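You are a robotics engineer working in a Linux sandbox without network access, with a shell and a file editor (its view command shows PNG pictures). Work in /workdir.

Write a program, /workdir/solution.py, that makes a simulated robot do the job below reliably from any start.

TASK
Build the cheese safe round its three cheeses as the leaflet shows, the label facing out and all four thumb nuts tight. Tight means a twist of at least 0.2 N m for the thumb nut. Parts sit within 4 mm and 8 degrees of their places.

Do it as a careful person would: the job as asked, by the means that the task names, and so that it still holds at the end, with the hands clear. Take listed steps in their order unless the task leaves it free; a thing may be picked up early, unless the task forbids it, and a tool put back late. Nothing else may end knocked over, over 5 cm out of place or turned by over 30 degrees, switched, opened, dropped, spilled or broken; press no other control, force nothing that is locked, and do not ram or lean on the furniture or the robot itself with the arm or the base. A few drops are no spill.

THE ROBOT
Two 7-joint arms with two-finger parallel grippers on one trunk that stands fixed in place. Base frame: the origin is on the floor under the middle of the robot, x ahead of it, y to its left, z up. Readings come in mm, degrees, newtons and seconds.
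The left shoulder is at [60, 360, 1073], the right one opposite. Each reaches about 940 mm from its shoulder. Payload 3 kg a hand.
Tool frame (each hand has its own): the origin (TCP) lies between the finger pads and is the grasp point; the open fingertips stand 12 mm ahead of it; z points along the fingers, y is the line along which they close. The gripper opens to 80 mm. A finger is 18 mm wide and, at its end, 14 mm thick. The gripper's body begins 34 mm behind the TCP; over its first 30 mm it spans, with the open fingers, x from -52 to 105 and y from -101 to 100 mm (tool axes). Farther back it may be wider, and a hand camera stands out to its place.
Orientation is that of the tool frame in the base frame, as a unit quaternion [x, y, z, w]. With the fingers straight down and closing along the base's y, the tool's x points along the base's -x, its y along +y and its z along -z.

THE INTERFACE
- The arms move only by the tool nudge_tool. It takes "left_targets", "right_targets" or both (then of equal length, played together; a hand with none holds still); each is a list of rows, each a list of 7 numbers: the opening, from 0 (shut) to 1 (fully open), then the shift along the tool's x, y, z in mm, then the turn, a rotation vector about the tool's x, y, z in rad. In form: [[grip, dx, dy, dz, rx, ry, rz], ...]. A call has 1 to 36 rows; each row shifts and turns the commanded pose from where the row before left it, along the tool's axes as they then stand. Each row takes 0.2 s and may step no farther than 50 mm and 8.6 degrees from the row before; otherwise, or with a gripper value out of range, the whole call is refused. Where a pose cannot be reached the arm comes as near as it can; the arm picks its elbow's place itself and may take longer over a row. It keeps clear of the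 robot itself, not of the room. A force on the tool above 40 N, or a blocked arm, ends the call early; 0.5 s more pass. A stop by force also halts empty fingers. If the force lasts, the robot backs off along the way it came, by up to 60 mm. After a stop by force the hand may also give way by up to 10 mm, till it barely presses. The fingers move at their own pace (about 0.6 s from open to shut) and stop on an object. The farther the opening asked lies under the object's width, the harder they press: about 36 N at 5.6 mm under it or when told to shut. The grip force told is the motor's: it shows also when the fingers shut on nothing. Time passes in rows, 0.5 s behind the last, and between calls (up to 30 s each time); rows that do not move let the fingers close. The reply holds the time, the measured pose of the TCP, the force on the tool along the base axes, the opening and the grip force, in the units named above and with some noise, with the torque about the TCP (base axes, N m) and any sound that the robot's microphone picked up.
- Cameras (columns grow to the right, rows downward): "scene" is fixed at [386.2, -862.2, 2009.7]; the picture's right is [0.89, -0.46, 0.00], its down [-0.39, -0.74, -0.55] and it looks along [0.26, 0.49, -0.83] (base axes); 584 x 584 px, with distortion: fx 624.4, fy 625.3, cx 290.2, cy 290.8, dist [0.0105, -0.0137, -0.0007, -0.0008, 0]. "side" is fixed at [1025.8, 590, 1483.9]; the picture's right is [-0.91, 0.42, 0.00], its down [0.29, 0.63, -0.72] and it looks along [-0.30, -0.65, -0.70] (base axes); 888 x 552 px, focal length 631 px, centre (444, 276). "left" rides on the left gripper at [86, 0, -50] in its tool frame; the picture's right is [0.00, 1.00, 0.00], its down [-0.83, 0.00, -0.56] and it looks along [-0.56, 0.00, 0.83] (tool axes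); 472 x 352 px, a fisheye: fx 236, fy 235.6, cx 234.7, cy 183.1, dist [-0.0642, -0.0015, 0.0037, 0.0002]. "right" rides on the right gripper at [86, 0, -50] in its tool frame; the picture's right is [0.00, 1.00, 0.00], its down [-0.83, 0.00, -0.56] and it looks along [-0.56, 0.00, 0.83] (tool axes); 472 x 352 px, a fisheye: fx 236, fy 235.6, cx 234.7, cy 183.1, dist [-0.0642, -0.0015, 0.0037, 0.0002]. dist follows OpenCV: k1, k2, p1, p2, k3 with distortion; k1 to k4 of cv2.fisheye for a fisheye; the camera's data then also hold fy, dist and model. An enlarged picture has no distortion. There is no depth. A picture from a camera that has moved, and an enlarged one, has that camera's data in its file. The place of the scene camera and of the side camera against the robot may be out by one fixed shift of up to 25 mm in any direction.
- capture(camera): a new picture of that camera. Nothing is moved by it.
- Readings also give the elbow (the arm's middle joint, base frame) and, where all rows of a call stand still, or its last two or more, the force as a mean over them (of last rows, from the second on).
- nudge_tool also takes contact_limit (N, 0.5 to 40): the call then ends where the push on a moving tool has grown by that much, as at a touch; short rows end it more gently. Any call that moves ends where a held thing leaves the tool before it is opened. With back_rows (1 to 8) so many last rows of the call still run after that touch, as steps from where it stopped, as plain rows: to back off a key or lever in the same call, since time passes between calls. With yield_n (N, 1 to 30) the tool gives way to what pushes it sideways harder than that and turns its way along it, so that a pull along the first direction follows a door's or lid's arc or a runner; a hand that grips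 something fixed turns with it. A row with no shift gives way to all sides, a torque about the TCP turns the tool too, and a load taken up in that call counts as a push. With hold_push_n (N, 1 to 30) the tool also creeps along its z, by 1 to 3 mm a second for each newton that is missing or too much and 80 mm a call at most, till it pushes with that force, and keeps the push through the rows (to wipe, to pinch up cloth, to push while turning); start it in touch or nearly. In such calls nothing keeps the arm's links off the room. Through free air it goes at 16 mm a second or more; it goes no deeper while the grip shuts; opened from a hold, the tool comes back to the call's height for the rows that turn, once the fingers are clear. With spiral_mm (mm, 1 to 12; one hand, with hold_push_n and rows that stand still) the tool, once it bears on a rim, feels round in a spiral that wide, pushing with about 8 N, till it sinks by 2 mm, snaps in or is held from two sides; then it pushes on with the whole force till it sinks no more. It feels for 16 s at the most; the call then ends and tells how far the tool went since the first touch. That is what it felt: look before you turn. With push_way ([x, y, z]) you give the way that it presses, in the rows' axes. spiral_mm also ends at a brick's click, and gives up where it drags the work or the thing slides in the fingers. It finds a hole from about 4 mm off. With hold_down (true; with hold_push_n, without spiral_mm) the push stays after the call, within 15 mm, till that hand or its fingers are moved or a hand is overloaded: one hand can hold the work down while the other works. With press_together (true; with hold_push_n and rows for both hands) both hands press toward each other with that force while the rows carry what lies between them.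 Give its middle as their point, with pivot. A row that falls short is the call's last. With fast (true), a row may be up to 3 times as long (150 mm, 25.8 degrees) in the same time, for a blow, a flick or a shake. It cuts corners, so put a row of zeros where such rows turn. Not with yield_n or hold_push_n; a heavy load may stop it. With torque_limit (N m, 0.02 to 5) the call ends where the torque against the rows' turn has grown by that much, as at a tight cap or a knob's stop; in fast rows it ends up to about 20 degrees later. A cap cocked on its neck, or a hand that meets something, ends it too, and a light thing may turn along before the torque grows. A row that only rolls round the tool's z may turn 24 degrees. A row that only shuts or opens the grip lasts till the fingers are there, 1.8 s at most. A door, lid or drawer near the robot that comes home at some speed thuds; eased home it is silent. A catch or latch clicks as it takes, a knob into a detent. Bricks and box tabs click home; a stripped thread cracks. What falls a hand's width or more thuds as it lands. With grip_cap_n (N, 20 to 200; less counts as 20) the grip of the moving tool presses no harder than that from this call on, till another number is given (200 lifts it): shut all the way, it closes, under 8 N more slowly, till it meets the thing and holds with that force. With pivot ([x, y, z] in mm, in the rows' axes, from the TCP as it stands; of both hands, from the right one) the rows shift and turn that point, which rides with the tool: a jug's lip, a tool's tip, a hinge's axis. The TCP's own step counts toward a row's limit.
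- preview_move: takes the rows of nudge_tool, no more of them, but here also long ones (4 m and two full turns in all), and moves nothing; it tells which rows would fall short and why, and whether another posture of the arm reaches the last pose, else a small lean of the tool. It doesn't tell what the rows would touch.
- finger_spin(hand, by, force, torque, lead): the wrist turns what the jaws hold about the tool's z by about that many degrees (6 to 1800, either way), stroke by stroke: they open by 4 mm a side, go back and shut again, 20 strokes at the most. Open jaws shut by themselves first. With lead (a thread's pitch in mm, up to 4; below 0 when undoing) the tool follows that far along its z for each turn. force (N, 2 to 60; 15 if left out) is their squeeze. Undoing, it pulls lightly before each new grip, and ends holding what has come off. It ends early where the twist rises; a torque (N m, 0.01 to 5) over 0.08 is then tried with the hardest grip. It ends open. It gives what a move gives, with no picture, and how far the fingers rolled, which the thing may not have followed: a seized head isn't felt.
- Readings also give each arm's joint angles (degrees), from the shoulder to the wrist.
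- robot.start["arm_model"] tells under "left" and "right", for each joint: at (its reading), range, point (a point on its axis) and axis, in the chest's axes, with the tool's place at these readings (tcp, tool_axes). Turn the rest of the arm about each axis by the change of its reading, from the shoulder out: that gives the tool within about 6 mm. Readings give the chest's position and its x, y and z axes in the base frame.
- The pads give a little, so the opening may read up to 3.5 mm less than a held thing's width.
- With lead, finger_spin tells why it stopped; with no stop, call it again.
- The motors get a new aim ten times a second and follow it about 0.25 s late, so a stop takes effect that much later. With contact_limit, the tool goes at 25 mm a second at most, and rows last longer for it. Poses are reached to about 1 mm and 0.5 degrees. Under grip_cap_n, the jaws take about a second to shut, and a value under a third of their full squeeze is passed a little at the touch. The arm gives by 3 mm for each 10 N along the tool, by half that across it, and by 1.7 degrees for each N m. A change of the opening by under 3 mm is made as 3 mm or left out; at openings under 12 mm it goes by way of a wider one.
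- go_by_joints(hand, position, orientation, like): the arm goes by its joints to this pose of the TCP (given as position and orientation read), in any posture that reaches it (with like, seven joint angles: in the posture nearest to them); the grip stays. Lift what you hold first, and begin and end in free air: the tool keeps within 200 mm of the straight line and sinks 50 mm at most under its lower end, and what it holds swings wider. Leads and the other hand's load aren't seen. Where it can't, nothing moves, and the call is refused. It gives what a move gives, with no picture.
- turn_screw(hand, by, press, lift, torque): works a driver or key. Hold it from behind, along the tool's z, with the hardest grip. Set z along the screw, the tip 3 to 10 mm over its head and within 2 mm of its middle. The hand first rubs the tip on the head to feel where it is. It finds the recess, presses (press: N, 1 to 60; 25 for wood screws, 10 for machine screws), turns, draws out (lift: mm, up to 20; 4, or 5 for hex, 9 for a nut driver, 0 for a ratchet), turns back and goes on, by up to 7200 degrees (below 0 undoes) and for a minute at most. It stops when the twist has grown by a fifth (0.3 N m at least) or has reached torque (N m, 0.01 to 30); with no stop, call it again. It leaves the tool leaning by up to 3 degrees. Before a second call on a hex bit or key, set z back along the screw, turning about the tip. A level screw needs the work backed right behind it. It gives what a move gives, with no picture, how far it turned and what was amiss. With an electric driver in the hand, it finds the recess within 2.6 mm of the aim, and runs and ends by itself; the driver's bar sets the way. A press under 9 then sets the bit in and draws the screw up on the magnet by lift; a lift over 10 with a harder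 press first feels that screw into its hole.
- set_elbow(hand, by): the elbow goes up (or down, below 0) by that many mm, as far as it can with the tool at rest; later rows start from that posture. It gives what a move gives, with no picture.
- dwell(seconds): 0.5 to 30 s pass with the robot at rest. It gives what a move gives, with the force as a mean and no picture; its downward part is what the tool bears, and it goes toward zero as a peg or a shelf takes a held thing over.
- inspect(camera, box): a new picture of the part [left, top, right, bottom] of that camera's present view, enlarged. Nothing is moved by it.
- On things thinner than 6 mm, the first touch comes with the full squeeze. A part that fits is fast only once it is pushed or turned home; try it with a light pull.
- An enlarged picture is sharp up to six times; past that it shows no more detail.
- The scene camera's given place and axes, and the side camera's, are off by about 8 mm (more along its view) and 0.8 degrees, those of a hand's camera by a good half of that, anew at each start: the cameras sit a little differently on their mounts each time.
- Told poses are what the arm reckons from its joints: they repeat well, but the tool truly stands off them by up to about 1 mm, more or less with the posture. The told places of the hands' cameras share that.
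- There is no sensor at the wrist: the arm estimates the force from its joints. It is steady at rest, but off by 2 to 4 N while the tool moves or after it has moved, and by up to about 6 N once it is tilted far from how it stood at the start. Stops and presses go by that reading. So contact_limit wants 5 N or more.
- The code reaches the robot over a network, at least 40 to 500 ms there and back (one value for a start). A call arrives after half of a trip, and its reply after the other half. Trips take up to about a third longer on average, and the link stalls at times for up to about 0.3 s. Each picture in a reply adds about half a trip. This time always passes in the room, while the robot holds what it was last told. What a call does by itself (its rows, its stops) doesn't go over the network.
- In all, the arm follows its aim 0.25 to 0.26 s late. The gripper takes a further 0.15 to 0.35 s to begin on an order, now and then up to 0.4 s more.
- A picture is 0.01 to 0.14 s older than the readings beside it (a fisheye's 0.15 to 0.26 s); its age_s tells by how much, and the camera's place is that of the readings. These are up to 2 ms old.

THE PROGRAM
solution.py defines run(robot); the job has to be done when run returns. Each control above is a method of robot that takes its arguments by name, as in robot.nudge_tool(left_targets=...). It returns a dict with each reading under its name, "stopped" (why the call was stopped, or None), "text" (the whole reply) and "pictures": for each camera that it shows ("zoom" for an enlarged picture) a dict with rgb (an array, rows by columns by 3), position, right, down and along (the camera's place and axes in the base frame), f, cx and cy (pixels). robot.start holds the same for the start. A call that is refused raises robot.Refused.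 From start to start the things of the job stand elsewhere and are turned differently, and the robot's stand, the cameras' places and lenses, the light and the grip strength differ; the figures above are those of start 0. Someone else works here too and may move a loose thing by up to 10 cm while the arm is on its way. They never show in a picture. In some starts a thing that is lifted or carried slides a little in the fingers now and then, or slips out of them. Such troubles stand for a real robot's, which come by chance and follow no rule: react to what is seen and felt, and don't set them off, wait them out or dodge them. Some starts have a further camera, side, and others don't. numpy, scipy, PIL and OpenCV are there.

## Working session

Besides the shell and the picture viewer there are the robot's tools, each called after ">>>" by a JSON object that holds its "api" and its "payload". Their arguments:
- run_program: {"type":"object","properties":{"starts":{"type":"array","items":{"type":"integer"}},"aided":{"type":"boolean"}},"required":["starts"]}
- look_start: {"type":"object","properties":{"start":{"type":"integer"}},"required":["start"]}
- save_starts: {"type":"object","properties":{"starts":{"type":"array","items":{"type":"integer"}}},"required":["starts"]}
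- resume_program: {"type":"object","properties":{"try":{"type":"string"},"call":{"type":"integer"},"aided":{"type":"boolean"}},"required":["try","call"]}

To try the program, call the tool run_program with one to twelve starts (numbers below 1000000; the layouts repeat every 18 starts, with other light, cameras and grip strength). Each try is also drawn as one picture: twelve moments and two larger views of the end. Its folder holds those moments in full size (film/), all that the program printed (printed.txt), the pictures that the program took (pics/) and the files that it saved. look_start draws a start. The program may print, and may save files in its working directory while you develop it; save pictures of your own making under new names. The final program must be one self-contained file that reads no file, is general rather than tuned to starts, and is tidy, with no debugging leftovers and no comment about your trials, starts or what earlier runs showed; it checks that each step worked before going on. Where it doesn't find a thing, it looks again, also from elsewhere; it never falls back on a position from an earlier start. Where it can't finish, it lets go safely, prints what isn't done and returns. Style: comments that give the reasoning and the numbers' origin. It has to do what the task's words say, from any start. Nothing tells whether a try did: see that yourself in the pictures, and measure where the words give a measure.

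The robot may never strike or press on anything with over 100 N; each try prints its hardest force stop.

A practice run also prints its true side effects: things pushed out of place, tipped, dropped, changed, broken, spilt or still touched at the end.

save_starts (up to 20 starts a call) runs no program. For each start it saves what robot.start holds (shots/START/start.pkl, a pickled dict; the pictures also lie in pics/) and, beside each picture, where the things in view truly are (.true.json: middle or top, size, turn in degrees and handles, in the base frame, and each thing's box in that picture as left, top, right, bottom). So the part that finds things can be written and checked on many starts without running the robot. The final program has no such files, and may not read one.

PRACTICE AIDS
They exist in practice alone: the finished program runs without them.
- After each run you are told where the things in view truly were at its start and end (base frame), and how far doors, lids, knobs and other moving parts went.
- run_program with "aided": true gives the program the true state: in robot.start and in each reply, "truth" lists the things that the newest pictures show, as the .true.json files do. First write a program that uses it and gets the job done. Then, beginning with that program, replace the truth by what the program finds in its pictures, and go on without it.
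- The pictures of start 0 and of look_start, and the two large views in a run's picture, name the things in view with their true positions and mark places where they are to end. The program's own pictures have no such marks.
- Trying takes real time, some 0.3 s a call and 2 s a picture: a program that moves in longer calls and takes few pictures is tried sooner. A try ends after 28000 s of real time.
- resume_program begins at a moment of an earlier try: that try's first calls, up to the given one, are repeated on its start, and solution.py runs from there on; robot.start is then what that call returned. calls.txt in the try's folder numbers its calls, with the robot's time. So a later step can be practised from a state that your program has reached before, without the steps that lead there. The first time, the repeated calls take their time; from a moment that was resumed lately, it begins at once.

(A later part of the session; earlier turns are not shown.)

```bash
cd /workdir/dev && cat geo.py shapes.py
```

```text
import cv2
import numpy as np
from scipy.sparse import coo_matrix
from scipy.sparse.csgraph import dijkstra
from scipy.spatial.transform import Rotation

# ----------------------------------------------------------------------------
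# Poses: 4 x 4 matrices in the base frame, mm
# ----------------------------------------------------------------------------

UP = np.array([0.0, 0.0, 1.0])


def frame(position=(0, 0, 0), axes=np.eye(3)):
    pose = np.eye(4)
    pose[:3, :3], pose[:3, 3] = axes, position
    return pose


def turn(axis, degrees):
    return frame(axes=Rotation.from_euler(axis, degrees, degrees=True).as_matrix())


def shift(x=0.0, y=0.0, z=0.0):
    return frame((x, y, z))


def placed(x, y, z, yaw):
    return shift(x, y, z) @ turn("z", yaw)


def from_step(step):
    """The pose of a small step: three shifts, then a rotation vector."""
    return frame(step[:3], Rotation.from_rotvec(step[3:]).as_matrix())


def to_step(pose):
    return np.r_[pose[:3, 3], Rotation.from_matrix(pose[:3, :3]).as_rotvec()]


def inverse(pose):
    return frame(-pose[:3, :3].T @ pose[:3, 3], pose[:3, :3].T)


def apply(pose, points):
    return np.asarray(points, float) @ pose[:3, :3].T + pose[:3, 3]


def wrap(degrees):
    return (degrees + 180.0) % 360.0 - 180.0


def yaw_of(pose):
    return float(np.degrees(np.arctan2(pose[1, 0], pose[0, 0])))


def tilt_of(pose):
    return float(np.degrees(np.arccos(np.clip(pose[2, 2], -1, 1))))


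def gap(a, b):
    """Distance (mm) and angle (degrees) between two poses."""
    step = to_step(inverse(a) @ b)
    return float(np.linalg.norm(step[:3])), float(np.degrees(np.linalg.norm(step[3:])))


def between(a, b, share):
    return a @ from_step(share * to_step(inverse(a) @ b))


def corners(low, high):
    return np.array([[x, y, z] for x in (low[0], high[0]) for y in (low[1], high[1])
                     for z in (low[2], high[2])], float)


# ----------------------------------------------------------------------------
# The parts. Sizes are measured from enlarged pictures; each part's origin is
# the middle of its underside.
# ----------------------------------------------------------------------------

TABLE = 740.0                       # height of the table top
TABLE_AREA = ((550, -750), (990, 550))   # its usable part; the leaflet stands behind
FLOOR, DECK, ROD_TOP = 14.0, 20.0, 166.0  # base: recess and sockets, top face, rod tips
RODS = [(95, 70), (-95, 70), (95, -70), (-95, -70)]
POST_HEIGHT, PANEL_HEIGHT, SLAT_TOP = 130.0, 123.0, 10.8
EAVES = FLOOR + POST_HEIGHT         # the roof lies on the posts
SLATE_TOP, STAND_FLOOR = 8.0, 8.0   # what the cheeses and the panels stand on at first


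def outline(points, z):
    return [((*a, z), (*b, z)) for a, b in zip(points, points[1:] + points[:1])]


def rectangle(half_x, half_y, z, at=(0, 0)):
    return outline([(at[0] + sx * half_x, at[1] + sy * half_y)
                    for sx, sy in ((-1, -1), (1, -1), (1, 1), (-1, 1))], z)


def circle(radius, z, at=(0, 0)):
    angles = np.arange(16) * np.pi / 8
    return outline([(at[0] + radius * np.cos(a), at[1] + radius * np.sin(a)) for a in angles], z)


def block(half_x, half_y, low, high, at=(0, 0)):
    return (at[0] - half_x, at[1] - half_y, low), (at[0] + half_x, at[1] + half_y, high)


def uprights(points, low, high):
    return [((*p, low), (*p, high)) for p in points]


def block_edges(half_x, half_y, low, high, at=(0, 0)):
    foot = rectangle(half_x, half_y, low, at)
    return foot + rectangle(half_x, half_y, high, at) + uprights([a[:2] for a, _ in foot], low, high)


def along_edges(edges, spacing):
    """Points on the edges, with the edges' directions there."""
    points, directions = [np.zeros((0, 3))], [np.zeros((0, 3))]
    for a, b in np.array(edges, float):
        length = np.linalg.norm(b - a)
        count = max(1, round(length / spacing))
        points.append(a + np.outer((np.arange(count) + 0.5) / count, b - a))
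        directions.append(np.tile((b - a) / length, (count, 1)))
    return np.vstack(points), np.vstack(directions)


def lattice(low, high, spacing):
    ticks = [np.linspace(a, b, int(np.ceil((b - a) / spacing)) + 1) for a, b in zip(low, high)]
    return np.stack(np.meshgrid(*ticks, indexing="ij"), -1).reshape(-1, len(ticks))


def skin_of(boxes, spacing=7.0):
    """Points on the faces of boxes; they stand for them in clearance checks."""
    points = []
    for low, high in boxes:
        inner = lattice(low, high, spacing)
        points.append(inner[(np.isclose(inner, low) | np.isclose(inner, high)).any(1)])
    return np.vstack(points)


class Shape:
    """Boxes hide things and are in the way, edges are what a picture shows.
    Rounds are turned bodies (x, y, [(radius, z), ...]), seen by their outline.
    `top` is the height of the face seen from above, `bore` the radius kept
    clear of its dark middle, `period` the turn after which it looks the same."""

    def __init__(self, boxes=(), edges=(), rounds=(), spacing=5.0, top=None, colour=None, bore=0.0, period=180):
        self.boxes = np.array(boxes, float).reshape(-1, 2, 3)
        self.points, self.directions = along_edges(edges, spacing)
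        self.spacing, self.top, self.colour, self.bore, self.period = spacing, top, colour, bore, period
        angles = np.arange(40) * np.pi / 20
        self.rounds = [np.array([(x + r * np.cos(a), y + r * np.sin(a), z)
                                 for r, z in profile for a in angles]) for x, y, profile in rounds]
        around = [(body.min(0), body.max(0)) for body in self.rounds]
        self.bulk = np.array(list(self.boxes) + around)
        self.low, self.high = self.bulk[:, 0].min(0), self.bulk[:, 1].max(0)
        self.skin = skin_of(self.bulk)

    def seen_from(self, eye):
        """Edge points and directions for an eye at this place of the shape's frame."""
        points, directions = [self.points], [self.directions]
        for body in self.rounds:
            rays = body - eye
            ahead = rays.mean(0) / np.linalg.norm(rays.mean(0))
            across = np.linalg.svd(ahead[None])[2][1:]
            flat = rays @ across.T / np.maximum(rays @ ahead, 1.0)[:, None]
            rim = body[cv2.convexHull((1000 * flat).astype(np.float32), returnPoints=False)[:, 0]]
            more = along_edges(list(zip(rim, np.roll(rim, -1, 0))), self.spacing)
            points.append(more[0])
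            directions.append(more[1])
        return np.vstack(points), np.vstack(directions)


def base_shape():
    """A board's foot is lost in its shadow, so only the top's edges count."""
    edges = rectangle(118, 93, DECK) + rectangle(87.25, 46.35, DECK)
    for rod in RODS:
        edges += rectangle(13.9, 13.9, DECK, rod)
    rods = [(*rod, [(2.7, FLOOR), (2.8, ROD_TOP - 1), (2, ROD_TOP)]) for rod in RODS]
    return Shape([block(118, 93, 0, DECK)], edges, rods, top=DECK, colour="wood")


def rack_shape():
    boxes = [block(78, 45, 0, SLAT_TOP)]
    edges = [((-76, y, SLAT_TOP), (76, y, SLAT_TOP))
             for slat in range(6) for y in (15.4 * slat - 45, 15.4 * slat - 32)]
    for end in (-82, 82):
        boxes.append(block(4, 45, 0, 28, (end, 0)))
        edges += block_edges(3.85, 44.85, 0, 27.7, (end, 0))    # the bars' edges are eased
    return Shape(boxes, edges, top=SLAT_TOP, colour="pale wood")


def post_shape():
    """The grooves, 8 wide and 6 deep, lie in the +x and +y faces."""
    section = [(-13, -13), (13, -13), (13, -4), (7, -4), (7, 4), (13, 4),
               (13, 13), (4, 13), (4, 7), (-4, 7), (-4, 13), (-13, 13)]
    edges = outline(section, POST_HEIGHT) + circle(4.05, POST_HEIGHT) + outline(section, 0)
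    edges += uprights([p for p in section if 13 in np.abs(p)], 0, POST_HEIGHT)
    pieces = [(-13, -13, 7, 7), (7, -13, 13, -4), (-13, 7, -4, 13), (4, 4, 13, 13)]
    boxes = [((a, b, 0), (c, d, POST_HEIGHT)) for a, b, c, d in pieces]
    return Shape(boxes, edges, spacing=2.5, top=POST_HEIGHT, colour="wood", bore=6.0, period=360)


def panel_shape(half, colour):
    """A frame 6 thick with rails of 14 and stiles of 20; the gauze hides nothing."""
    boxes = [block(half, 3, 0, 14), block(half, 3, 109, PANEL_HEIGHT),
             block(10, 3, 14, 109, (10 - half, 0)), block(10, 3, 14, 109, (half - 10, 0))]
    edges = block_edges(half, 3, 0, PANEL_HEIGHT) + block_edges(half - 20, 3, 14, 109)
    return Shape(boxes, edges, spacing=4.0, top=PANEL_HEIGHT, colour=colour)


def roof_shape():
    edges = rectangle(118, 93, 10)
    for rod in RODS:
        edges += circle(4.0, 10, rod)
    return Shape([block(118, 93, 0, 10), block(45, 8, 10, 34)], edges, top=10.0, colour="wood")


def turned_shape(profile, top, colour):
    return Shape(rounds=[(0, 0, profile)], spacing=2.0, top=top, colour=colour)


SHAPES = {
    "base": base_shape(),
    "rack": rack_shape(),
    "post": post_shape(),
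    "roof": roof_shape(),
    "long panel": panel_shape(87, "cream"),
    "short panel": panel_shape(62, "cream"),
    "labelled panel": panel_shape(87, "blue"),
    "nut": turned_shape([(12.4, 0), (12.5, 13), (10.4, 16), (6, 17.6), (1, 18)], 13.0, "brass"),
    "goat cheese": turned_shape([(18.5, 0), (21.3, 3), (22.4, 10), (22.4, 18), (21, 27), (18, 30.5)], 20.0, "white"),
    "washed cheese": turned_shape([(19, 0), (21.3, 3), (22, 10), (22, 24), (21, 33), (18, 36)], 22.0, "orange"),
    "ashed cheese": turned_shape([(20, 0), (22, 3), (21.5, 8), (13.5, 44), (10, 47.5)], 22.0, "grey"),
    "slate": Shape([block(115, 35, 0, SLATE_TOP)], rectangle(115, 35, SLATE_TOP), top=SLATE_TOP, colour="dark"),
    "stand": Shape([block(53, 34, 0, 32)]),     # the piece of the stand under one panel
    "rod tip": Shape(rounds=[(0, 0, [(2.9, -11), (2.9, -1), (2, 0)])], spacing=1.0),
}


class Part:
    """A thing with its pose: in the base frame, or in the tool frame of the hand that holds it."""

    def __init__(self, kind, pose, hand=None, shape=None):
        self.kind, self.pose, self.hand = kind, pose, hand
        self.shape = shape or SHAPES[kind]
        self.seat = None        # its pose on the base, once it is built in

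    @property
    def place(self):
        return self.pose[:3, 3]


def hand_boxes(opening):
    """The gripper in its tool frame: fingertips, fingers, body, wrist, a box
    on its back, and the camera on its stalk."""
    boxes = [block(24, 102, -48, -34), block(35, 104, -160, -48), block(46, 46, -250, -95),
             ((-52, -17, -100), (-24, 17, -40)), ((24, -6, -105), (85, 6, -56)), ((74, -13, -80), (110, 13, -39))]
    for side in (-1, 1):
        boxes.append(block(9, 7, -6, 12, (0, side * (opening / 2 + 7))))
        boxes.append(block(10.5, 10, -20, -6, (0, side * (opening / 2 + 11))))
        boxes.append(block(10.5, 13, -34, -20, (0, side * (opening / 2 + 14))))
    return np.array(boxes, float)
```

```bash
cd /workdir/dev && cat vision.py
```

```text
# ----------------------------------------------------------------------------
# Pictures, and fitting the parts' edges to them
# ----------------------------------------------------------------------------

def nominal_mount():
    """The hand camera's frame (right, down, along) in the tool frame."""
    c, s = np.cos(np.radians(34.2)), np.sin(np.radians(34.2))
    return frame((86, 0, -50), np.array([[0, 1, 0], [-c, 0, -s], [-s, 0, c]]).T)


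def spread(x, y, z, rx, ry, rz):
    """Standard deviations of a step, given in mm and degrees."""
    return np.r_[x, y, z, np.radians([rx, ry, rz])]


# How far a pose may be from the guess. A standing thing is free in its plane;
# a held one can slide and swing between the pads only (tool axes).
STANDING = spread(10, 10, 0.3, 0.1, 0.1, 10)
STANDING_ROUND = spread(10, 10, 0.3, 0.1, 0.1, 0.01)
LYING = spread(10, 10, 10, 3, 3, 3)
GRIPPED = spread(4, 0.7, 4, 0.7, 5, 0.7)
GRIPPED_ROUND = spread(4, 0.7, 3, 0.5, 1, 0.01)
UNBOUND = spread(20, 20, 10, 2, 2, 10)
MOUNT_ERROR = spread(5, 5, 5, 0.6, 0.6, 0.6)        # as the robot's description gives it
ARM_ERROR = spread(0.3, 0.3, 0.3, 0.06, 0.06, 0.06)  # told against true pose, view by view


class Camera:
    def __init__(self, hand):
        self.hand, self.mount = hand, nominal_mount()
        self.lens = None            # data of the full picture
        self.table_tone = None      # the table's colour in it, as a white balance


def to_pixels(lens, points):
    """Project points that are given in the camera's frame."""
    x, y, z = points.T
    if lens.get("model") == "fisheye":
        radius = np.maximum(np.hypot(x, y), 1e-9)
        angle = np.minimum(np.arctan2(radius, z), 1.6)
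        scale = angle * np.polyval(np.r_[np.array(lens["dist"])[::-1], 1.0], angle ** 2) / radius
    else:
        scale = 1 / np.maximum(z, 1e-3)
    return np.column_stack([lens["cx"] + lens["f"] * scale * x,
                            lens["cy"] + lens.get("fy", lens["f"]) * scale * y])


def blocked(eye, points, boxes):
    """Which lines of sight from the eye to the points pass through one of the boxes?"""
    if not len(boxes) or not len(points):
        return np.zeros(len(points), bool)
    rays = points - eye
    rays = np.where(np.abs(rays) < 1e-9, 1e-9, rays)[:, None]
    a, b = (boxes[:, 0] - eye) / rays, (boxes[:, 1] - eye) / rays
    enter, leave = np.minimum(a, b).max(2), np.maximum(a, b).min(2)
    return ((enter < leave) & (enter < 1) & (leave > 0)).any(1)


def grown(boxes, by):
    return boxes + np.array([[-by], [by]])


class View:
    """One picture of a hand camera, with the tool's pose when it was taken."""

    def __init__(self, picture, camera, tool, opening):
        self.lens = {key: value for key, value in picture.items() if key != "rgb"}
        self.rgb = cv2.GaussianBlur(picture["rgb"].astype(np.float32), (0, 0), 0.7)
        self.camera, self.tool = camera, tool
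        self.error = np.eye(4)      # how far the tool truly stood off its told pose
        boxes = hand_boxes(opening)
        self.fingers = grown(np.r_[boxes[:1], boxes[6:]], 1.0)

    def eye(self):
        return self.tool @ self.error @ self.camera.mount

    def seen_pose(self, part):
        """The part's pose in the camera's frame."""
        if part.hand == self.camera.hand:
            return inverse(self.camera.mount) @ part.pose
        return inverse(self.eye()) @ part.pose

    def shows(self, points):
        """Which points (camera frame) lie in the picture and clear of the hand?"""
        pixels = to_pixels(self.lens, points)
        height, width = self.rgb.shape[:2]
        good = (points[:, 2] > 5) & (pixels > 3).all(1) & (pixels < (width - 4, height - 4)).all(1)
        # The lens gives a round picture, 60 degrees to each side.
        good &= points[:, 2] > np.cos(np.radians(57)) * np.linalg.norm(points, axis=1)
        mount = self.camera.mount
        good[good] = ~blocked(mount[:3, 3], apply(mount, points[good]), self.fingers)
        return good

    def usable(self, pixels):
        """Which pixels show the room rather than the hand or the lens's black corners?"""
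        mask = np.zeros(self.rgb.shape[:2], np.uint8)
        mask[3:-3, 3:-3] = 1
        if self.lens.get("model") == "fisheye":
            rows, columns = np.indices(mask.shape)
            mask &= np.hypot(columns - self.lens["cx"], rows - self.lens["cy"]) < 0.93 * self.lens["f"]
        for low, high in self.fingers:
            seen = apply(inverse(self.camera.mount), lattice(low, high, 12))
            outline = to_pixels(self.lens, seen[seen[:, 2] > 8]).astype(np.int32)
            cv2.fillConvexPoly(mask, cv2.convexHull(outline), 0)
        pixels = pixels.astype(np.float32)
        return cv2.remap(mask, pixels[..., 0], pixels[..., 1], cv2.INTER_NEAREST)

    def colours(self, pixels):
        pixels = np.asarray(pixels, np.float32)
        return cv2.remap(self.rgb, pixels[..., 0], pixels[..., 1], cv2.INTER_LINEAR,
                         borderMode=cv2.BORDER_REPLICATE)


def step_jacobian(points, gradients):
    """How gradient . point changes with a small step of the points' frame."""
    return np.hstack([gradients, np.cross(points, gradients)])


class Trace:
    """The edge points of one part that one view can show, and how strong an
    edge the picture has at each distance across them."""

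    def __init__(self, view, part, others, reach):
        self.view, self.part = view, part
        pose = view.seen_pose(part)
        eye = inverse(pose)[:3, 3]
        points, directions = part.shape.seen_from(eye)
        keep = view.shows(apply(pose, points))
        keep[keep] = ~blocked(eye, points[keep], grown(part.shape.boxes, -0.35))
        for other in others:
            if other is not part and keep.any():
                into = inverse(view.seen_pose(other))
                keep[keep] = ~blocked(into[:3, 3], apply(into @ pose, points[keep]), other.shape.bulk)
        rays = points - eye
        keep &= np.linalg.norm(np.cross(rays, directions), axis=1) > 0.2 * np.linalg.norm(rays, axis=1)
        self.points, directions = points[keep], directions[keep]
        self.count = len(self.points)
        if not self.count:
            return
        seen = apply(pose, self.points)
        self.pixels = to_pixels(view.lens, seen)
        tangents = to_pixels(view.lens, apply(pose, self.points + 0.1 * directions)) - self.pixels
        tangents /= np.linalg.norm(tangents, axis=1)[:, None]
        self.normals = tangents[:, ::-1] * (1, -1)
        self.scale = view.lens["f"] / np.linalg.norm(seen, axis=1)      # pixels per mm
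        width = int(min(reach * np.median(self.scale), 90)) + 3
        self.pitch = 0.5 if width < 25 else 1.0
        offsets = np.arange(-width, width + 0.1, self.pitch)
        across = self.pixels[:, None] + offsets[None, :, None] * self.normals[:, None]
        profile = sum(view.colours(across + k * tangents[:, None]) for k in (-1.5, 0, 1.5)) / 3
        # Contrast per pixel against the brightness there, so that shade and exposure don't count.
        change = np.linalg.norm(profile[:, 2:] - profile[:, :-2], axis=2) / (2 * self.pitch)
        self.strength = change / (np.linalg.norm(profile[:, 1:-1], axis=2) + 30)
        self.offsets = offsets[1:-1]

    def pick_edges(self, reach):
        """Take the likeliest edge within about `reach` mm of each point."""
        s, rows = self.strength, np.arange(self.count)
        peak = np.zeros_like(s)
        peak[:, 1:-1] = (s[:, 1:-1] >= s[:, 2:]) & (s[:, 1:-1] > s[:, :-2])
        self.window = np.maximum(reach * self.scale, 1.5)
        nearness = np.exp(-(self.offsets / self.window[:, None]) ** 2)
        best = np.argmax(peak * np.sqrt(s) * nearness, 1).clip(1, s.shape[1] - 2)
        before, at, after = s[rows, best - 1], s[rows, best], s[rows, best + 1]
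        offset = self.offsets[best] + 0.5 * self.pitch * (before - after) / np.minimum(before - 2 * at + after, -1e-9)
        self.weight = peak[rows, best] * np.clip((at - 0.008) / 0.03, 0, 1)
        self.found = self.pixels + offset.clip(-99, 99)[:, None] * self.normals

    def linearise(self):
        """Misfit in pixels, and its change with steps of the part, the mount and the tool."""
        view, part = self.view, self.part
        pose = view.seen_pose(part)
        seen = apply(pose, self.points)
        pixels = to_pixels(view.lens, seen)
        gradients = np.column_stack([((to_pixels(view.lens, seen + 0.01 * axis) - pixels) * self.normals).sum(1)
                                     for axis in np.eye(3)]) / 0.01
        mount = view.camera.mount
        in_tool = step_jacobian(apply(mount, seen), gradients @ mount[:3, :3].T)
        if part.hand == view.camera.hand:
            by_part, by_tool = in_tool, 0 * in_tool
        else:
            by_part, by_tool = step_jacobian(self.points, gradients @ pose[:3, :3]), -in_tool
        misfit = ((pixels - self.found) * self.normals).sum(1)
        return misfit, by_part, -step_jacobian(seen, gradients), by_tool


def stepped(part, pose, step):
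    """Steps of a held part are taken in the tool's axes, those of others in their own."""
    return from_step(step) @ pose if part.hand else pose @ from_step(step)


def solve(traces, priors, calibrate=False):
    """Robust least squares over the parts' poses, each view's arm error and,
    on request, the cameras' mounts. priors: {part: (guess, spread)}."""
    views = list(dict.fromkeys(t.view for t in traces))
    cameras = list(dict.fromkeys(v.camera for v in views)) if calibrate else []
    from_several_places = any(view.tool is not views[0].tool for view in views)
    unknowns = list(priors) + (views if from_several_places else []) + cameras
    slot = {u: slice(6 * i, 6 * i + 6) for i, u in enumerate(unknowns)}
    for _ in range(4):
        normal, right = np.zeros((6 * len(unknowns),) * 2), np.zeros(6 * len(unknowns))
        for unknown, s in slot.items():
            if unknown in priors:
                guess, sigma = priors[unknown]
                off = unknown.pose @ inverse(guess) if unknown.hand else inverse(guess) @ unknown.pose
            elif unknown in views:
                off, sigma = unknown.error, ARM_ERROR
            else:
                off, sigma = inverse(nominal_mount()) @ unknown.mount, MOUNT_ERROR
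            normal[s, s] += np.diag(sigma ** -2)
            right[s] -= to_step(off) / sigma ** 2
        for trace in traces:
            misfit, *jacobians = trace.linearise()
            # Neighbouring points share their errors, so each counts as rather uncertain.
            noise = np.hypot(0.5, 0.4 * trace.scale)
            weight = trace.weight / (noise ** 2 * (1 + (2.5 * misfit / trace.window) ** 2) ** 2)
            blocks = [(slot[u], j) for u, j in zip((trace.part, trace.view.camera, trace.view), jacobians) if u in slot]
            for s, j in blocks:
                right[s] -= j.T @ (weight * misfit)
                for t, k in blocks:
                    normal[s, t] += j.T @ (weight[:, None] * k)
        step = np.linalg.solve(normal, right)
        for unknown, s in slot.items():
            if unknown in priors:
                unknown.pose = stepped(unknown, unknown.pose, step[s])
            elif unknown in views:
                unknown.error = unknown.error @ from_step(step[s])
            else:
                unknown.mount = unknown.mount @ from_step(step[s])


def traces_of(views, parts, others, reach):
    traces = [Trace(view, part, others, 2 * reach) for view in views for part in parts]
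    traces = [t for t in traces if t.count >= 8]
    for trace in traces:
        trace.pick_edges(reach)
    return traces


def snap(part, views, others, sigma, reach):
    """Try a grid of steps in the part's three freest directions and take the
    one that lays most of its edges on edges of the pictures."""
    traces = traces_of(views, [part], others, reach)
    if not traces:
        return
    by_part = [t.linearise()[1] for t in traces]
    motion = np.sqrt(np.mean(np.vstack([j / t.scale[:, None] for j, t in zip(by_part, traces)]) ** 2, 0))
    free = np.argsort(-motion * sigma)[:3]
    limit = np.minimum(0.7 * reach / np.maximum(motion[free], 1e-9), 2.5 * sigma[free])
    counts = np.clip(np.ceil(9 * limit * motion[free] / (0.7 * reach)), 0, 9).astype(int)
    grid = np.stack(np.meshgrid(*[np.linspace(-m, m, 2 * n + 1) for m, n in zip(limit, counts)]), -1).reshape(-1, 3)
    score, total = np.zeros(len(grid)), 0
    for trace, jacobian in zip(traces, by_part):
        some = slice(None, None, 1 + trace.count // 250)
        blur = max(1, int(0.1 * reach * np.median(trace.scale) / trace.pitch))
        strength = trace.strength[some] / (trace.strength[some] + 0.04)
        strength = cv2.blur(cv2.dilate(strength, np.ones((1, 2 * (blur // 2) + 1))), (2 * blur + 1, 1))
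        index = (grid @ jacobian[some][:, free].T - trace.offsets[0]) / trace.pitch
        index = np.rint(index).astype(int).clip(0, strength.shape[1] - 1)
        score += strength[np.arange(len(strength)), index].sum(1)
        total += len(strength)
    step = np.zeros(6)
    step[free] = grid[np.argmax(score / total - 0.01 * ((grid / limit) ** 2).sum(1))]
    part.pose = stepped(part, part.pose, step)


def support(traces, part):
    """The share of the part's visible edge points that lie on an edge of the pictures."""
    hits = [t.weight * (np.abs(t.linearise()[0]) < np.maximum(0.5 * t.scale, 0.7)) for t in traces if t.part is part]
    return float(np.mean(np.concatenate(hits))) if hits else 0.0


def fit(views, freedoms, others=(), reach=6.0, widths=(1.5, 0.8, 0.6)):
    """Fit parts ({part: spread}) that lie within `reach` mm of their poses. Returns each part's support."""
    others = list(dict.fromkeys([*others, *freedoms]))
    priors = {part: (part.pose, sigma) for part, sigma in freedoms.items()}
    for part, sigma in freedoms.items():
        for width in (reach, reach / 3):
            if width >= 2:
                snap(part, views, others, sigma, width)
    for width in widths:
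        traces = traces_of(views, freedoms, others, width)
        solve(traces, priors)
    return {part: support(traces, part) for part in freedoms}
```

```bash
cd /workdir/dev && cat finder.py arms.py
```

```text
# ----------------------------------------------------------------------------
# Finding parts whose places are not known
# ----------------------------------------------------------------------------

# Tone and its spread for each material, measured against the table's tone in
# the same camera, which cancels that camera's colour cast and brightness.
COLOURS = {
    "table": ((0.0, 0.0, 0.0), (0.07, 0.07, 0.9)),
    "wood": ((0.35, -0.19, -0.03), (0.07, 0.1, 0.4)),
    "pale wood": ((0.27, -0.07, 0.36), (0.08, 0.09, 0.4)),
    "cream": ((0.14, 0.11, 0.47), (0.08, 0.08, 0.35)),
    "blue": ((-0.15, 0.31, 0.0), (0.13, 0.15, 0.5)),
    "brass": ((0.32, -0.85, 0.0), (0.2, 0.4, 0.9)),
    "white": ((0.12, 0.19, 0.62), (0.09, 0.1, 0.3)),
    "grey": ((0.11, 0.21, -0.05), (0.07, 0.08, 0.3)),
    "orange": ((0.45, -0.36, 0.26), (0.09, 0.11, 0.3)),
    "dark": ((0.11, 0.24, -0.6), (0.08, 0.1, 0.35)),
}


def tone(rgb):
    """Red against green, blue against green, and green, as logarithms."""
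    red, green, blue = np.moveaxis(np.log(rgb + 4), -1, 0)
    return np.stack([red - green, blue - green, green], -1)


def learn_table_tone(view):
    """The table's tone is the commonest one where the table lies in the picture."""
    seen = apply(inverse(view.eye()), lattice((*TABLE_AREA[0], TABLE), (*TABLE_AREA[1], TABLE), 12))
    tones = tone(view.colours(to_pixels(view.lens, seen[view.shows(seen)])[None])[0])
    alike = np.linalg.norm(tones[:, None, :2] - tones[None, ::10, :2], axis=2) < 0.04
    view.camera.table_tone = np.median(tones[alike[:, alike.sum(0).argmax()]], 0)


def likeness(view, rgb, colour):
    middle, width = COLOURS[colour]
    # In a bright picture the colour's red may lie beyond what the sensor can show.
    red, blue, green = view.camera.table_tone + middle
    expected = tone(np.minimum(np.exp(green + np.array([red, 0, blue])) - 4, 245))
    return np.exp(-0.5 * (((tone(rgb) - expected) / width) ** 2).sum(-1))


def colour_share(views, points, colour, others=()):
    """How much the points show this colour, over the views in which nothing hides them; None if none does."""
    values = []
    for view in views:
        eye = view.eye()
        seen = apply(inverse(eye), points)
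        keep = view.shows(seen)
        for other in others:
            into = inverse(eye @ view.seen_pose(other))
            keep &= ~blocked(apply(into, eye[:3, 3]), apply(into, points), other.shape.bulk)
        if keep.any():
            values.append(likeness(view, view.colours(to_pixels(view.lens, seen[keep])[None])[0], colour))
    return float(np.concatenate(values).mean()) if values else None


class Overhead:
    """All views laid onto one level plane. What lies in that plane agrees
    between them; what lies above or below it smears."""

    def __init__(self, views, height, low, high, pitch, colour):
        xs, ys = np.arange(low[0], high[0], pitch), np.arange(low[1], high[1], pitch)
        self.grid = np.stack(np.meshgrid(xs, ys, height, indexing="ij"), -1)[:, :, 0]
        size = self.grid.shape[:2]
        total, self.colour, self.edges = np.full(size, 1e-9), np.zeros(size), np.zeros((8, *size))
        for view in views:
            seen = apply(inverse(view.eye()), self.grid.reshape(-1, 3))
            pixels = to_pixels(view.lens, seen).reshape(*size, 2)
            distance = np.linalg.norm(seen, axis=1).reshape(size)
            # Near and steep views count most.
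            weight = view.usable(pixels) * (seen[:, 2].reshape(size) > 5) * (view.eye()[2, 3] - height) / distance ** 4
            weight *= view.lens["f"] * 1e6
            if weight.max() <= 0:
                continue
            rgb = view.colours(pixels)
            shades = cv2.GaussianBlur(np.log(rgb + 15), (0, 0), 0.7)
            by_x, by_y = np.gradient(shades, axis=(0, 1))
            for k, angle in enumerate(np.arange(8) * np.pi / 8):
                across = np.linalg.norm(by_x * np.cos(angle) + by_y * np.sin(angle), axis=2)
                along = np.linalg.norm(by_y * np.cos(angle) - by_x * np.sin(angle), axis=2)
                strength = np.maximum(across - along, 0)
                self.edges[k] += weight * cv2.dilate(strength / (strength + 0.06), np.ones((2, 2)))
            self.colour += weight * np.sqrt(likeness(view, rgb, colour))
            total += weight
        self.colour, self.edges = (self.colour / total) ** 2, self.edges / total


def top_face(shape, attitude):
    """Height, inner points, rim points and rim headings of the face that a part shows from above."""
    height = shape.top + attitude[2, 3]
    if not len(shape.boxes):
        headings = np.arange(24) * np.pi / 12
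        rim = shape.high[0] * np.column_stack([np.cos(headings), np.sin(headings)])
        return height, np.vstack([0.7 * rim, 0.35 * rim[::2]]), rim, headings
    points, directions = apply(attitude, shape.points), shape.directions @ attitude[:3, :3].T
    inner = apply(attitude, skin_of(grown(shape.boxes, -2.0), 4.0))
    if tilt_of(attitude) > 1:
        height = points[:, 2].max()
    inner = inner[np.abs(inner[:, 2] + 2 - height) < 0.5, :2]
    inner = inner[np.linalg.norm(inner, axis=1) >= shape.bore]
    level = np.flatnonzero((np.abs(points[:, 2] - height) < 0.5) & (np.abs(directions[:, 2]) < 0.1))
    level = level[::1 + len(level) // 120]
    headings = np.arctan2(directions[level, 1], directions[level, 0]) + np.pi / 2
    return height, inner[np.linspace(0, len(inner) - 1, 41).astype(int)], points[level, :2], headings


def candidates(views, shape, low, high, count, attitude=np.eye(4)):
    """Likely poses within an area, best first: the part's colour inside its top
    face, edges along that face's rim, and other colours round it and in its bore."""
    height, inner, rim, headings = top_face(shape, attitude)
    half = np.abs(rim).max(0)
    radius, pitch = np.linalg.norm(half), 3.0 if half.min() > 30 else 2.0
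    ring = along_edges(rectangle(*(half + 7), 0), half.sum() / 8)[0][:, :2]
    border = int((radius + 12) / pitch) + 1
    plane = Overhead(views, TABLE + height, np.subtract(low, border * pitch), np.add(high, border * pitch),
                     pitch, shape.colour)
    width = plane.colour.shape[1]
    colour, edges = plane.colour.ravel(), plane.edges.reshape(8, -1)
    core = 2 * int(half.min() / pitch) + 1
    cells = np.argwhere(cv2.blur(plane.colour, (core, core))[border:-border, border:-border] > 0.15) + border
    cells = cells @ (width, 1)
    yaws = np.arange(0, shape.period, min(np.degrees(2 * pitch / radius), 10)) if len(shape.boxes) else [0.0]
    hollow = 1 - colour[cells] if shape.bore and tilt_of(attitude) < 1 else 1.0

    def at(points, yaw, among):
        return among[:, None] + np.rint(points @ turn("z", yaw)[:2, :2].T / pitch).astype(int) @ (width, 1)

    scores = np.zeros((len(yaws), len(cells)))
    for row, yaw in zip(scores, yaws):
        filled = hollow * colour[at(inner, yaw, cells)].mean(1) * (1 - 0.8 * colour[at(ring, yaw, cells)].mean(1))
        best = np.argsort(-filled)[:1500]
        bins = np.rint((headings + np.radians(yaw)) * 8 / np.pi).astype(int) % 8
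        row[best] = filled[best] * edges[bins, at(rim, yaw, cells[best])].mean(1) ** 2
    poses, places = [], plane.grid.reshape(-1, 3)[cells, :2]
    while len(poses) < count and scores.size and scores.max() > 0.003:
        row, column = np.unravel_index(scores.argmax(), scores.shape)
        pose = placed(*places[column], TABLE, yaws[row])
        poses.append(pose @ attitude)
        scores[:, (np.abs((places - places[column]) @ pose[:2, :2]) < 0.8 * half + 8).all(1)] = 0
    return poses


def nearest_turn(pose, yaw, period):
    """The same placing of a part that repeats every `period` degrees, turned as near to `yaw` as it can be."""
    return pose @ turn("z", period * round(wrap(yaw - yaw_of(pose)) / period))


def sighting(view, part):
    """The edges of a board in the view of a camera that may sit far off its told place."""
    best, best_support = None, 0.72
    # A camera that sits higher or lower sees the board smaller or larger.
    for lift in (0, -6, 6, -12, 12, -18, 18):
        for pose in candidates([view], part.shape, part.place[:2] - 50, part.place[:2] + 50, 1, shift(z=lift)):
            seen = Part(part.kind, nearest_turn(pose, yaw_of(part.pose), 180))
            found = fit([view], {seen: UNBOUND}, reach=6, widths=(3, 2, 1.2, 0.8, 0.6))[seen]
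            if found > best_support:
                best, best_support = traces_of([view], [seen], [], 0.6)[0], found
                best.part = part
        if best_support > 0.86:
            break
    return best


def calibrate(traces):
    """Find how the cameras sit on the hands from sightings of the base and the
    roof. Returns the sightings that agree with each other."""
    traces = list(traces)
    while traces:
        priors = {t.part: (t.part.pose, STANDING) for t in traces}
        for window in (300, 30, 3):
            for trace in traces:
                trace.window = window
            solve(traces, priors, calibrate=True)
        worst = max(traces, key=lambda t: np.linalg.norm(t.view.error[:3, 3]))
        if np.linalg.norm(worst.view.error[:3, 3]) < 1.0:    # the arm itself errs by up to 1 mm
            break
        traces.remove(worst)
    return traces


# ----------------------------------------------------------------------------
# The arms
# ----------------------------------------------------------------------------

class Mishap(Exception):
    """Something did not go as planned; the step looks again and starts over."""


def tool_pose(x, y, z, yaw, tilt=0.0, lean=0.0):
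    """Fingers down with the camera's side heading to `yaw`, then tilted about
    the tool's y and leaned about its x. These six numbers are a 'stance'."""
    return placed(x, y, z, yaw) @ turn("x", 180) @ turn("y", tilt) @ turn("x", lean)


class Arm:
    def __init__(self, name):
        self.name, self.side = name, 1 if name == "left" else -1
        self.shoulder = np.array([60.0, 360.0 * self.side, 1073.0])
        self.rest = tool_pose(480, 420 * self.side, 1060, 180)
        self.camera = Camera(name)
        self.opening = 80.0         # as asked; `width` is as measured
        self.held = self.grip = None
        self.pose = self.width = self.force = None

    def read(self, reply):
        axes = Rotation.from_quat(reply[self.name + "_orientation"]).as_matrix()
        self.pose = frame(reply[self.name + "_position"], axes)
        self.width = reply[self.name + "_gripper_width"]
        self.force = np.array(reply[self.name + "_contact_force"])

    def easy_yaw(self, place):
        """The middle of the 310 degrees that the wrist can turn through there."""
        x, y = np.asarray(place)[:2] - self.shoulder[:2]
        return 180 + np.degrees(np.arctan2(y, x)) - 45 * self.side

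    def twist(self, pose):
        return wrap(yaw_of(pose) - self.easy_yaw(pose[:3, 3]))

    def stance(self, pose):
        _, pitch, roll = Rotation.from_matrix(pose[:3, :3]).as_euler("ZYX", degrees=True)
        return np.r_[pose[:3, 3], self.easy_yaw(pose[:3, 3]) + self.twist(pose), -pitch, wrap(roll - 180)]

    def spare_reach(self, places, fingers=-UP):
        """From the arm model: the wrist's middle lies 207 mm behind the TCP and
        88 mm aside, and stays within 719 mm of the shoulder."""
        wrist = places - 207 * fingers - self.shoulder
        return 719 - np.hypot(wrist @ fingers, np.linalg.norm(np.cross(wrist, fingers), axis=-1) - 88)

    def reaches(self, pose, spare=8.0):
        return self.spare_reach(pose[:3, 3], pose[:3, 2]) >= spare and abs(self.twist(pose)) < 145

    def route(self, poses, step, degrees):
        """Poses from here through the given ones, no more than a step apart."""
        route, stance = [self.pose], self.stance(self.pose)
        for pose in poses:
            way = self.stance(pose) - stance
            count = int(np.ceil(max(np.linalg.norm(way[:3]) / step, np.linalg.norm(way[3:]) / degrees, 1e-6)))
            route += [tool_pose(*(stance + way * (i + 1) / count)) for i in range(count)]
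            stance = stance + way
        return route

    def rows(self, poses, step, degrees=8.0):
        route = self.route(poses, step, degrees)
        return [[self.opening / 80, *map(float, to_step(inverse(a) @ b))] for a, b in zip(route, route[1:])]

    def still(self, count):
        return [[self.opening / 80] + [0.0] * 6] * count


class Rig:
    """Moves and pictures; keeps the arms' readings up to date."""

    def __init__(self, robot):
        self.robot = robot
        self.left, self.right = self.arms = Arm("left"), Arm("right")
        self.read(robot.start)
        for arm in self.arms:
            arm.camera.lens = {k: v for k, v in robot.start["pictures"][arm.name].items() if k != "rgb"}

    def read(self, reply):
        for arm in self.arms:
            arm.read(reply)
        return reply["stopped"]

    def play(self, rows, **options):
        """Play {arm: rows} together. Returns why they were stopped, if they were."""
        count = max(map(len, rows.values()))
        for first in range(0, count, 36):
            targets = {arm.name + "_targets": (own + arm.still(count - len(own)))[first:first + 36]
                       for arm, own in rows.items()}
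            stopped = self.read(self.robot.nudge_tool(**targets, **options))
            if stopped:
                return stopped
        return None

    def move(self, routes, step=45.0, settle=0):
        """Move {arm: poses} through free air; `settle` still rows let the arms come to rest."""
        stopped = self.play({arm: arm.rows(poses, step) + arm.still(settle) for arm, poses in routes.items()})
        if stopped:
            raise Mishap(stopped)
        for arm, poses in routes.items():
            distance, angle = gap(arm.pose, poses[-1])
            if distance > 6 or angle > 3:
                raise Mishap(f"the {arm.name} arm ended {distance:.0f} mm and {angle:.0f} degrees off its aim")

    def picture(self, arm):
        picture = self.robot.capture(camera=arm.name)["pictures"][arm.name]
        return View(picture, arm.camera, arm.pose, arm.width)

    def enlarged(self, arm, points, margin=6.0):
        """An enlarged picture round these points and `margin` mm more, or None if they are out of view."""
        lens = arm.camera.lens
        seen = apply(inverse(arm.pose @ arm.camera.mount), points)
        seen = seen[seen[:, 2] > np.cos(np.radians(52)) * np.linalg.norm(seen, axis=1)]
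        if not len(seen):
            return None
        pixels = to_pixels(lens, seen)
        border = margin * lens["f"] / np.linalg.norm(seen, axis=1)[:, None]
        low, high = (pixels - border).min(0), (pixels + border).max(0)
        # Six times is the most that shows more detail: a box of 472 / 6 pixels.
        half = np.maximum((high - low) / 2, 39)
        size = np.array([472, 352])
        box = np.r_[np.maximum((low + high) / 2 - half, 0), np.minimum((low + high) / 2 + half, size)]
        if (box[2:] - box[:2]).min() < 20:
            return None
        picture = self.robot.inspect(camera=arm.name, box=[int(b) for b in box])["pictures"]["zoom"]
        return View(picture, arm.camera, arm.pose, arm.width)
```

```bash
cd /workdir/dev && cat bench.py
```

```text
# ----------------------------------------------------------------------------
# The bench: what stands where, and moving among it
# ----------------------------------------------------------------------------

class Failure(Exception):
    """The job cannot go on."""


def nearest_box(points, boxes, most):
    """The least distance from the points to the boxes, below 0 if one lies inside, `most` at most."""
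    points = points[((points > boxes[:, 0].min(0) - most) & (points < boxes[:, 1].max(0) + most)).all(1)]
    outside = np.maximum(boxes[:, 0] - points[:, None], points[:, None] - boxes[:, 1])
    return (np.linalg.norm(np.maximum(outside, 0), axis=2) + np.minimum(outside.max(2), 0)).min(initial=most)


def clearance(tool, opening, cloud, held=None):
    """How near the hand, and what it holds, come to the cloud's points (up to 25 mm)."""
    least = nearest_box(apply(inverse(tool), cloud), hand_boxes(opening), 25.0)
    if held:
        least = nearest_box(apply(inverse(tool @ held.pose), cloud), held.shape.bulk, least)
    return least


def raised(pose, height):
    return shift(z=height) @ pose


def freedom(part):
    if part.hand:
        return GRIPPED if len(part.shape.boxes) else GRIPPED_ROUND
    return STANDING if len(part.shape.boxes) else STANDING_ROUND


class Grip:
    """A way to hold a part: the tool's pose in the part's frame, the part's width
    there, and how far the fingertips go down beside it."""

    def __init__(self, pose, width, depth, hover=45.0, drawback=0.0, settled=None, shut=0.0):
        self.pose, self.width, self.depth, self.hover, self.drawback = pose, width, depth, hover, drawback
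        self.opening, self.shut = width + 13, shut
        self.settled = pose if settled is None else settled     # once the pads have lined the part up


class Bench(Rig):
    def __init__(self, robot):
        super().__init__(robot)
        self.parts = []

    def other(self, arm):
        return self.left if arm is self.right else self.right

    def all_of(self, *kinds):
        return [part for part in self.parts if part.kind in kinds]

    def pose_of(self, part):
        return getattr(self, part.hand).pose @ part.pose if part.hand else part.pose

    def in_room(self, arm=None):
        """The parts that stand free, and the one that this arm holds."""
        return [part for part in self.parts if part.hand in (None, arm and arm.name)]

    def cloud(self, without=()):
        return np.vstack([apply(p.pose, p.shape.skin) for p in self.in_room() if p not in without])

    def overlaps(self, part):
        points = apply(inverse(part.pose), self.cloud([part, *self.all_of("stand")]))
        return nearest_box(points, part.shape.bulk, 1.0) < -2.5

    # -- looking

    def best_views(self, part, views, count=3):
        """The views that show the part largest."""
        def size(view):
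            seen = apply(view.seen_pose(part), part.shape.skin[::5])
            return (view.shows(seen) * view.lens["f"] ** 0.5 / np.linalg.norm(seen, axis=1) ** 2).sum()
        return sorted(views, key=size)[-count:]

    def find(self, kind, views, count=1, area=TABLE_AREA, attitude=np.eye(4)):
        """Up to `count` parts of this kind that aren't known yet; they join the known ones."""
        found = []
        for pose in candidates(views, SHAPES[kind], *area, count + 8, attitude):
            part = Part(kind, pose)
            if len(found) == count or self.overlaps(part):
                continue
            sigma = freedom(part) if tilt_of(attitude) < 1 else LYING
            reach = 14 if "panel" in kind else 6     # a panel's top says little about where it ends
            if fit(self.best_views(part, views), {part: sigma}, self.in_room(), reach)[part] > 0.4:
                found.append(part)
                self.parts.append(part)
        return found

    def look(self, arm, parts, spots=None, reach=6.0, freedoms=()):
        """Enlarge each of the parts (or the given spots) and fit their poses.
        Returns the parts that are not there; their poses stay as they were."""
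        spots = spots or [apply(self.pose_of(part), part.shape.skin) for part in parts]
        views = [view for view in (self.enlarged(arm, spot, reach + 4) for spot in spots) if view]
        before = {part: part.pose for part in parts}
        support = fit(views, {part: freedom(part) for part in parts} | dict(freedoms), self.in_room(arm), reach)
        missing = [part for part in parts if support[part] < 0.45]
        for part in missing:
            part.pose = before[part]
        return missing

    # -- moving

    def way(self, arm, goal, cloud):
        """Straight there if that is clear, else up, across and down, no higher than need be."""
        def clear(poses):
            return all(clearance(pose, arm.opening, cloud, arm.held) > 12 for pose in poses)

        if clear(arm.route([goal], 12, 8)):
            return [goal]
        for height in np.arange(max(arm.pose[2, 3], goal[2, 3]), 1150, 15):
            up, over = raised(arm.pose, height - arm.pose[2, 3]), raised(goal, height - goal[2, 3])
            across = arm.route([up, over], 12, 8)[len(arm.route([up], 12, 8)) - 1:]
            if clear(across):
                break
        return [up, over, goal]

    def travel(self, arm, goal, opening=None, make_room=True):
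        """Go there over whatever stands between, while the other arm gets out of the way."""
        if opening is not None:
            arm.opening = opening
        goals, other = {arm: goal}, self.other(arm)
        if make_room and not other.held and gap(other.pose, other.rest)[0] > 20:
            goals[other] = other.rest
        cloud = self.cloud()
        self.move({mover: self.way(mover, aim, cloud) for mover, aim in goals.items()}, settle=1)

    def feel(self, arm, goal, limit=7.0):
        """Go slowly to the goal and stop at a touch. Returns by how much it was missed."""
        stopped = self.play({arm: arm.rows([goal], 5.0)}, contact_limit=limit)
        if stopped and "as much as was asked" not in stopped:
            raise Mishap(stopped)
        return gap(arm.pose, goal)[0]

    def set_opening(self, arm, opening):
        arm.opening = opening
        self.play({arm: arm.still(1)})

    def adjust(self, arm, goal):
        """Friction in the joints leaves the tool up to 1 mm off; a second and third go take most of that out."""
        for _ in range(3):
            self.move({arm: [goal]}, settle=1)
            if gap(arm.pose, goal)[0] < 0.45:
                break

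    # -- taking and leaving

    def best_grip(self, arm, part, grips):
        """The grip with most room for the fingers and least turn of the wrist; None if none will do."""
        cloud, best, least = self.cloud([part]), None, np.inf
        for grip in grips:
            tool = part.pose @ grip.pose
            if arm.reaches(tool) and grip.drawback < least:
                room = clearance(tool, grip.opening, cloud)
                cost = grip.drawback + 40 / max(room, 0.1) + abs(arm.twist(tool)) / 90
                if room > 1.5 and cost < least:
                    best, least = grip, cost
        return best

    def approach(self, arm, part, grips):
        """Look at the part from just above it, again if it isn't where it was; then
        bring the open fingers round it. Returns the grip, or None if this arm has none."""
        for _ in range(5):
            grip = self.best_grip(arm, part, grips)
            if grip is None:
                return None
            self.travel(arm, part.pose @ grip.pose @ shift(z=-grip.hover), grip.opening)
            before = part.pose
            if self.look(arm, [part]):
                self.search(part)
            elif gap(before, part.pose)[0] < 8 and self.best_grip(arm, part, [grip]):
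                self.reach_round(arm, part.pose @ grip.pose, grip)
                return grip
        raise Mishap(f"the {part.kind} can't be made out from close by")

    def reach_round(self, arm, goal, grip):
        self.move({arm: [goal @ shift(z=-grip.depth - 5)]})
        if self.feel(arm, goal) > 2.5:
            self.move({arm: [goal @ shift(z=-grip.hover)]})
            raise Mishap("the fingers met something on their way round a part")

    def close_on(self, arm, part, grip):
        """Shut the fingers and check by their opening that the part is between them."""
        self.set_opening(arm, grip.shut)
        if not grip.width - 4.5 < arm.width < grip.width + 2.5:      # the pads give by up to 3.5 mm
            width = arm.width
            self.set_opening(arm, grip.opening)
            self.move({arm: [arm.pose @ shift(z=-grip.hover)]})
            raise Mishap(f"the fingers stopped at {width:.0f} mm, not on the {part.kind}")
        part.pose, part.hand = inverse(grip.settled), arm.name
        arm.held, arm.grip = part, grip

    def take(self, arm, part, grips):
        grip = self.approach(arm, part, grips)
        if grip:
            self.close_on(arm, part, grip)
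        return grip

    def let_go(self, arm):
        part, grip = arm.held, arm.grip
        part.pose, part.hand, arm.held = arm.pose @ part.pose, None, None
        self.set_opening(arm, grip.opening)
        self.move({arm: [arm.pose @ shift(z=-grip.hover)]}, settle=1)

    def tool_for(self, arm, pose, height=0.0):
        """Where the tool has to be for the held part to be this high over a pose."""
        return raised(pose, height) @ inverse(arm.held.pose)

    def put_down(self, arm, pose):
        """Stand the held part on the table."""
        part = arm.held
        self.travel(arm, self.tool_for(arm, pose, 15))
        self.check_hold(arm)
        self.move({arm: [self.tool_for(arm, pose, 6)]})
        self.feel(arm, self.tool_for(arm, pose, -0.7))
        self.let_go(arm)
        part.pose = pose
        if self.look(arm, [part]):
            self.search(part)

    def check_hold(self, arm):
        if self.look(arm, [arm.held]):
            raise Mishap(f"the {arm.held.kind} doesn't sit in the fingers as it did")

    def search(self, part):
        raise Failure(f"the {part.kind} is not to be found")
```

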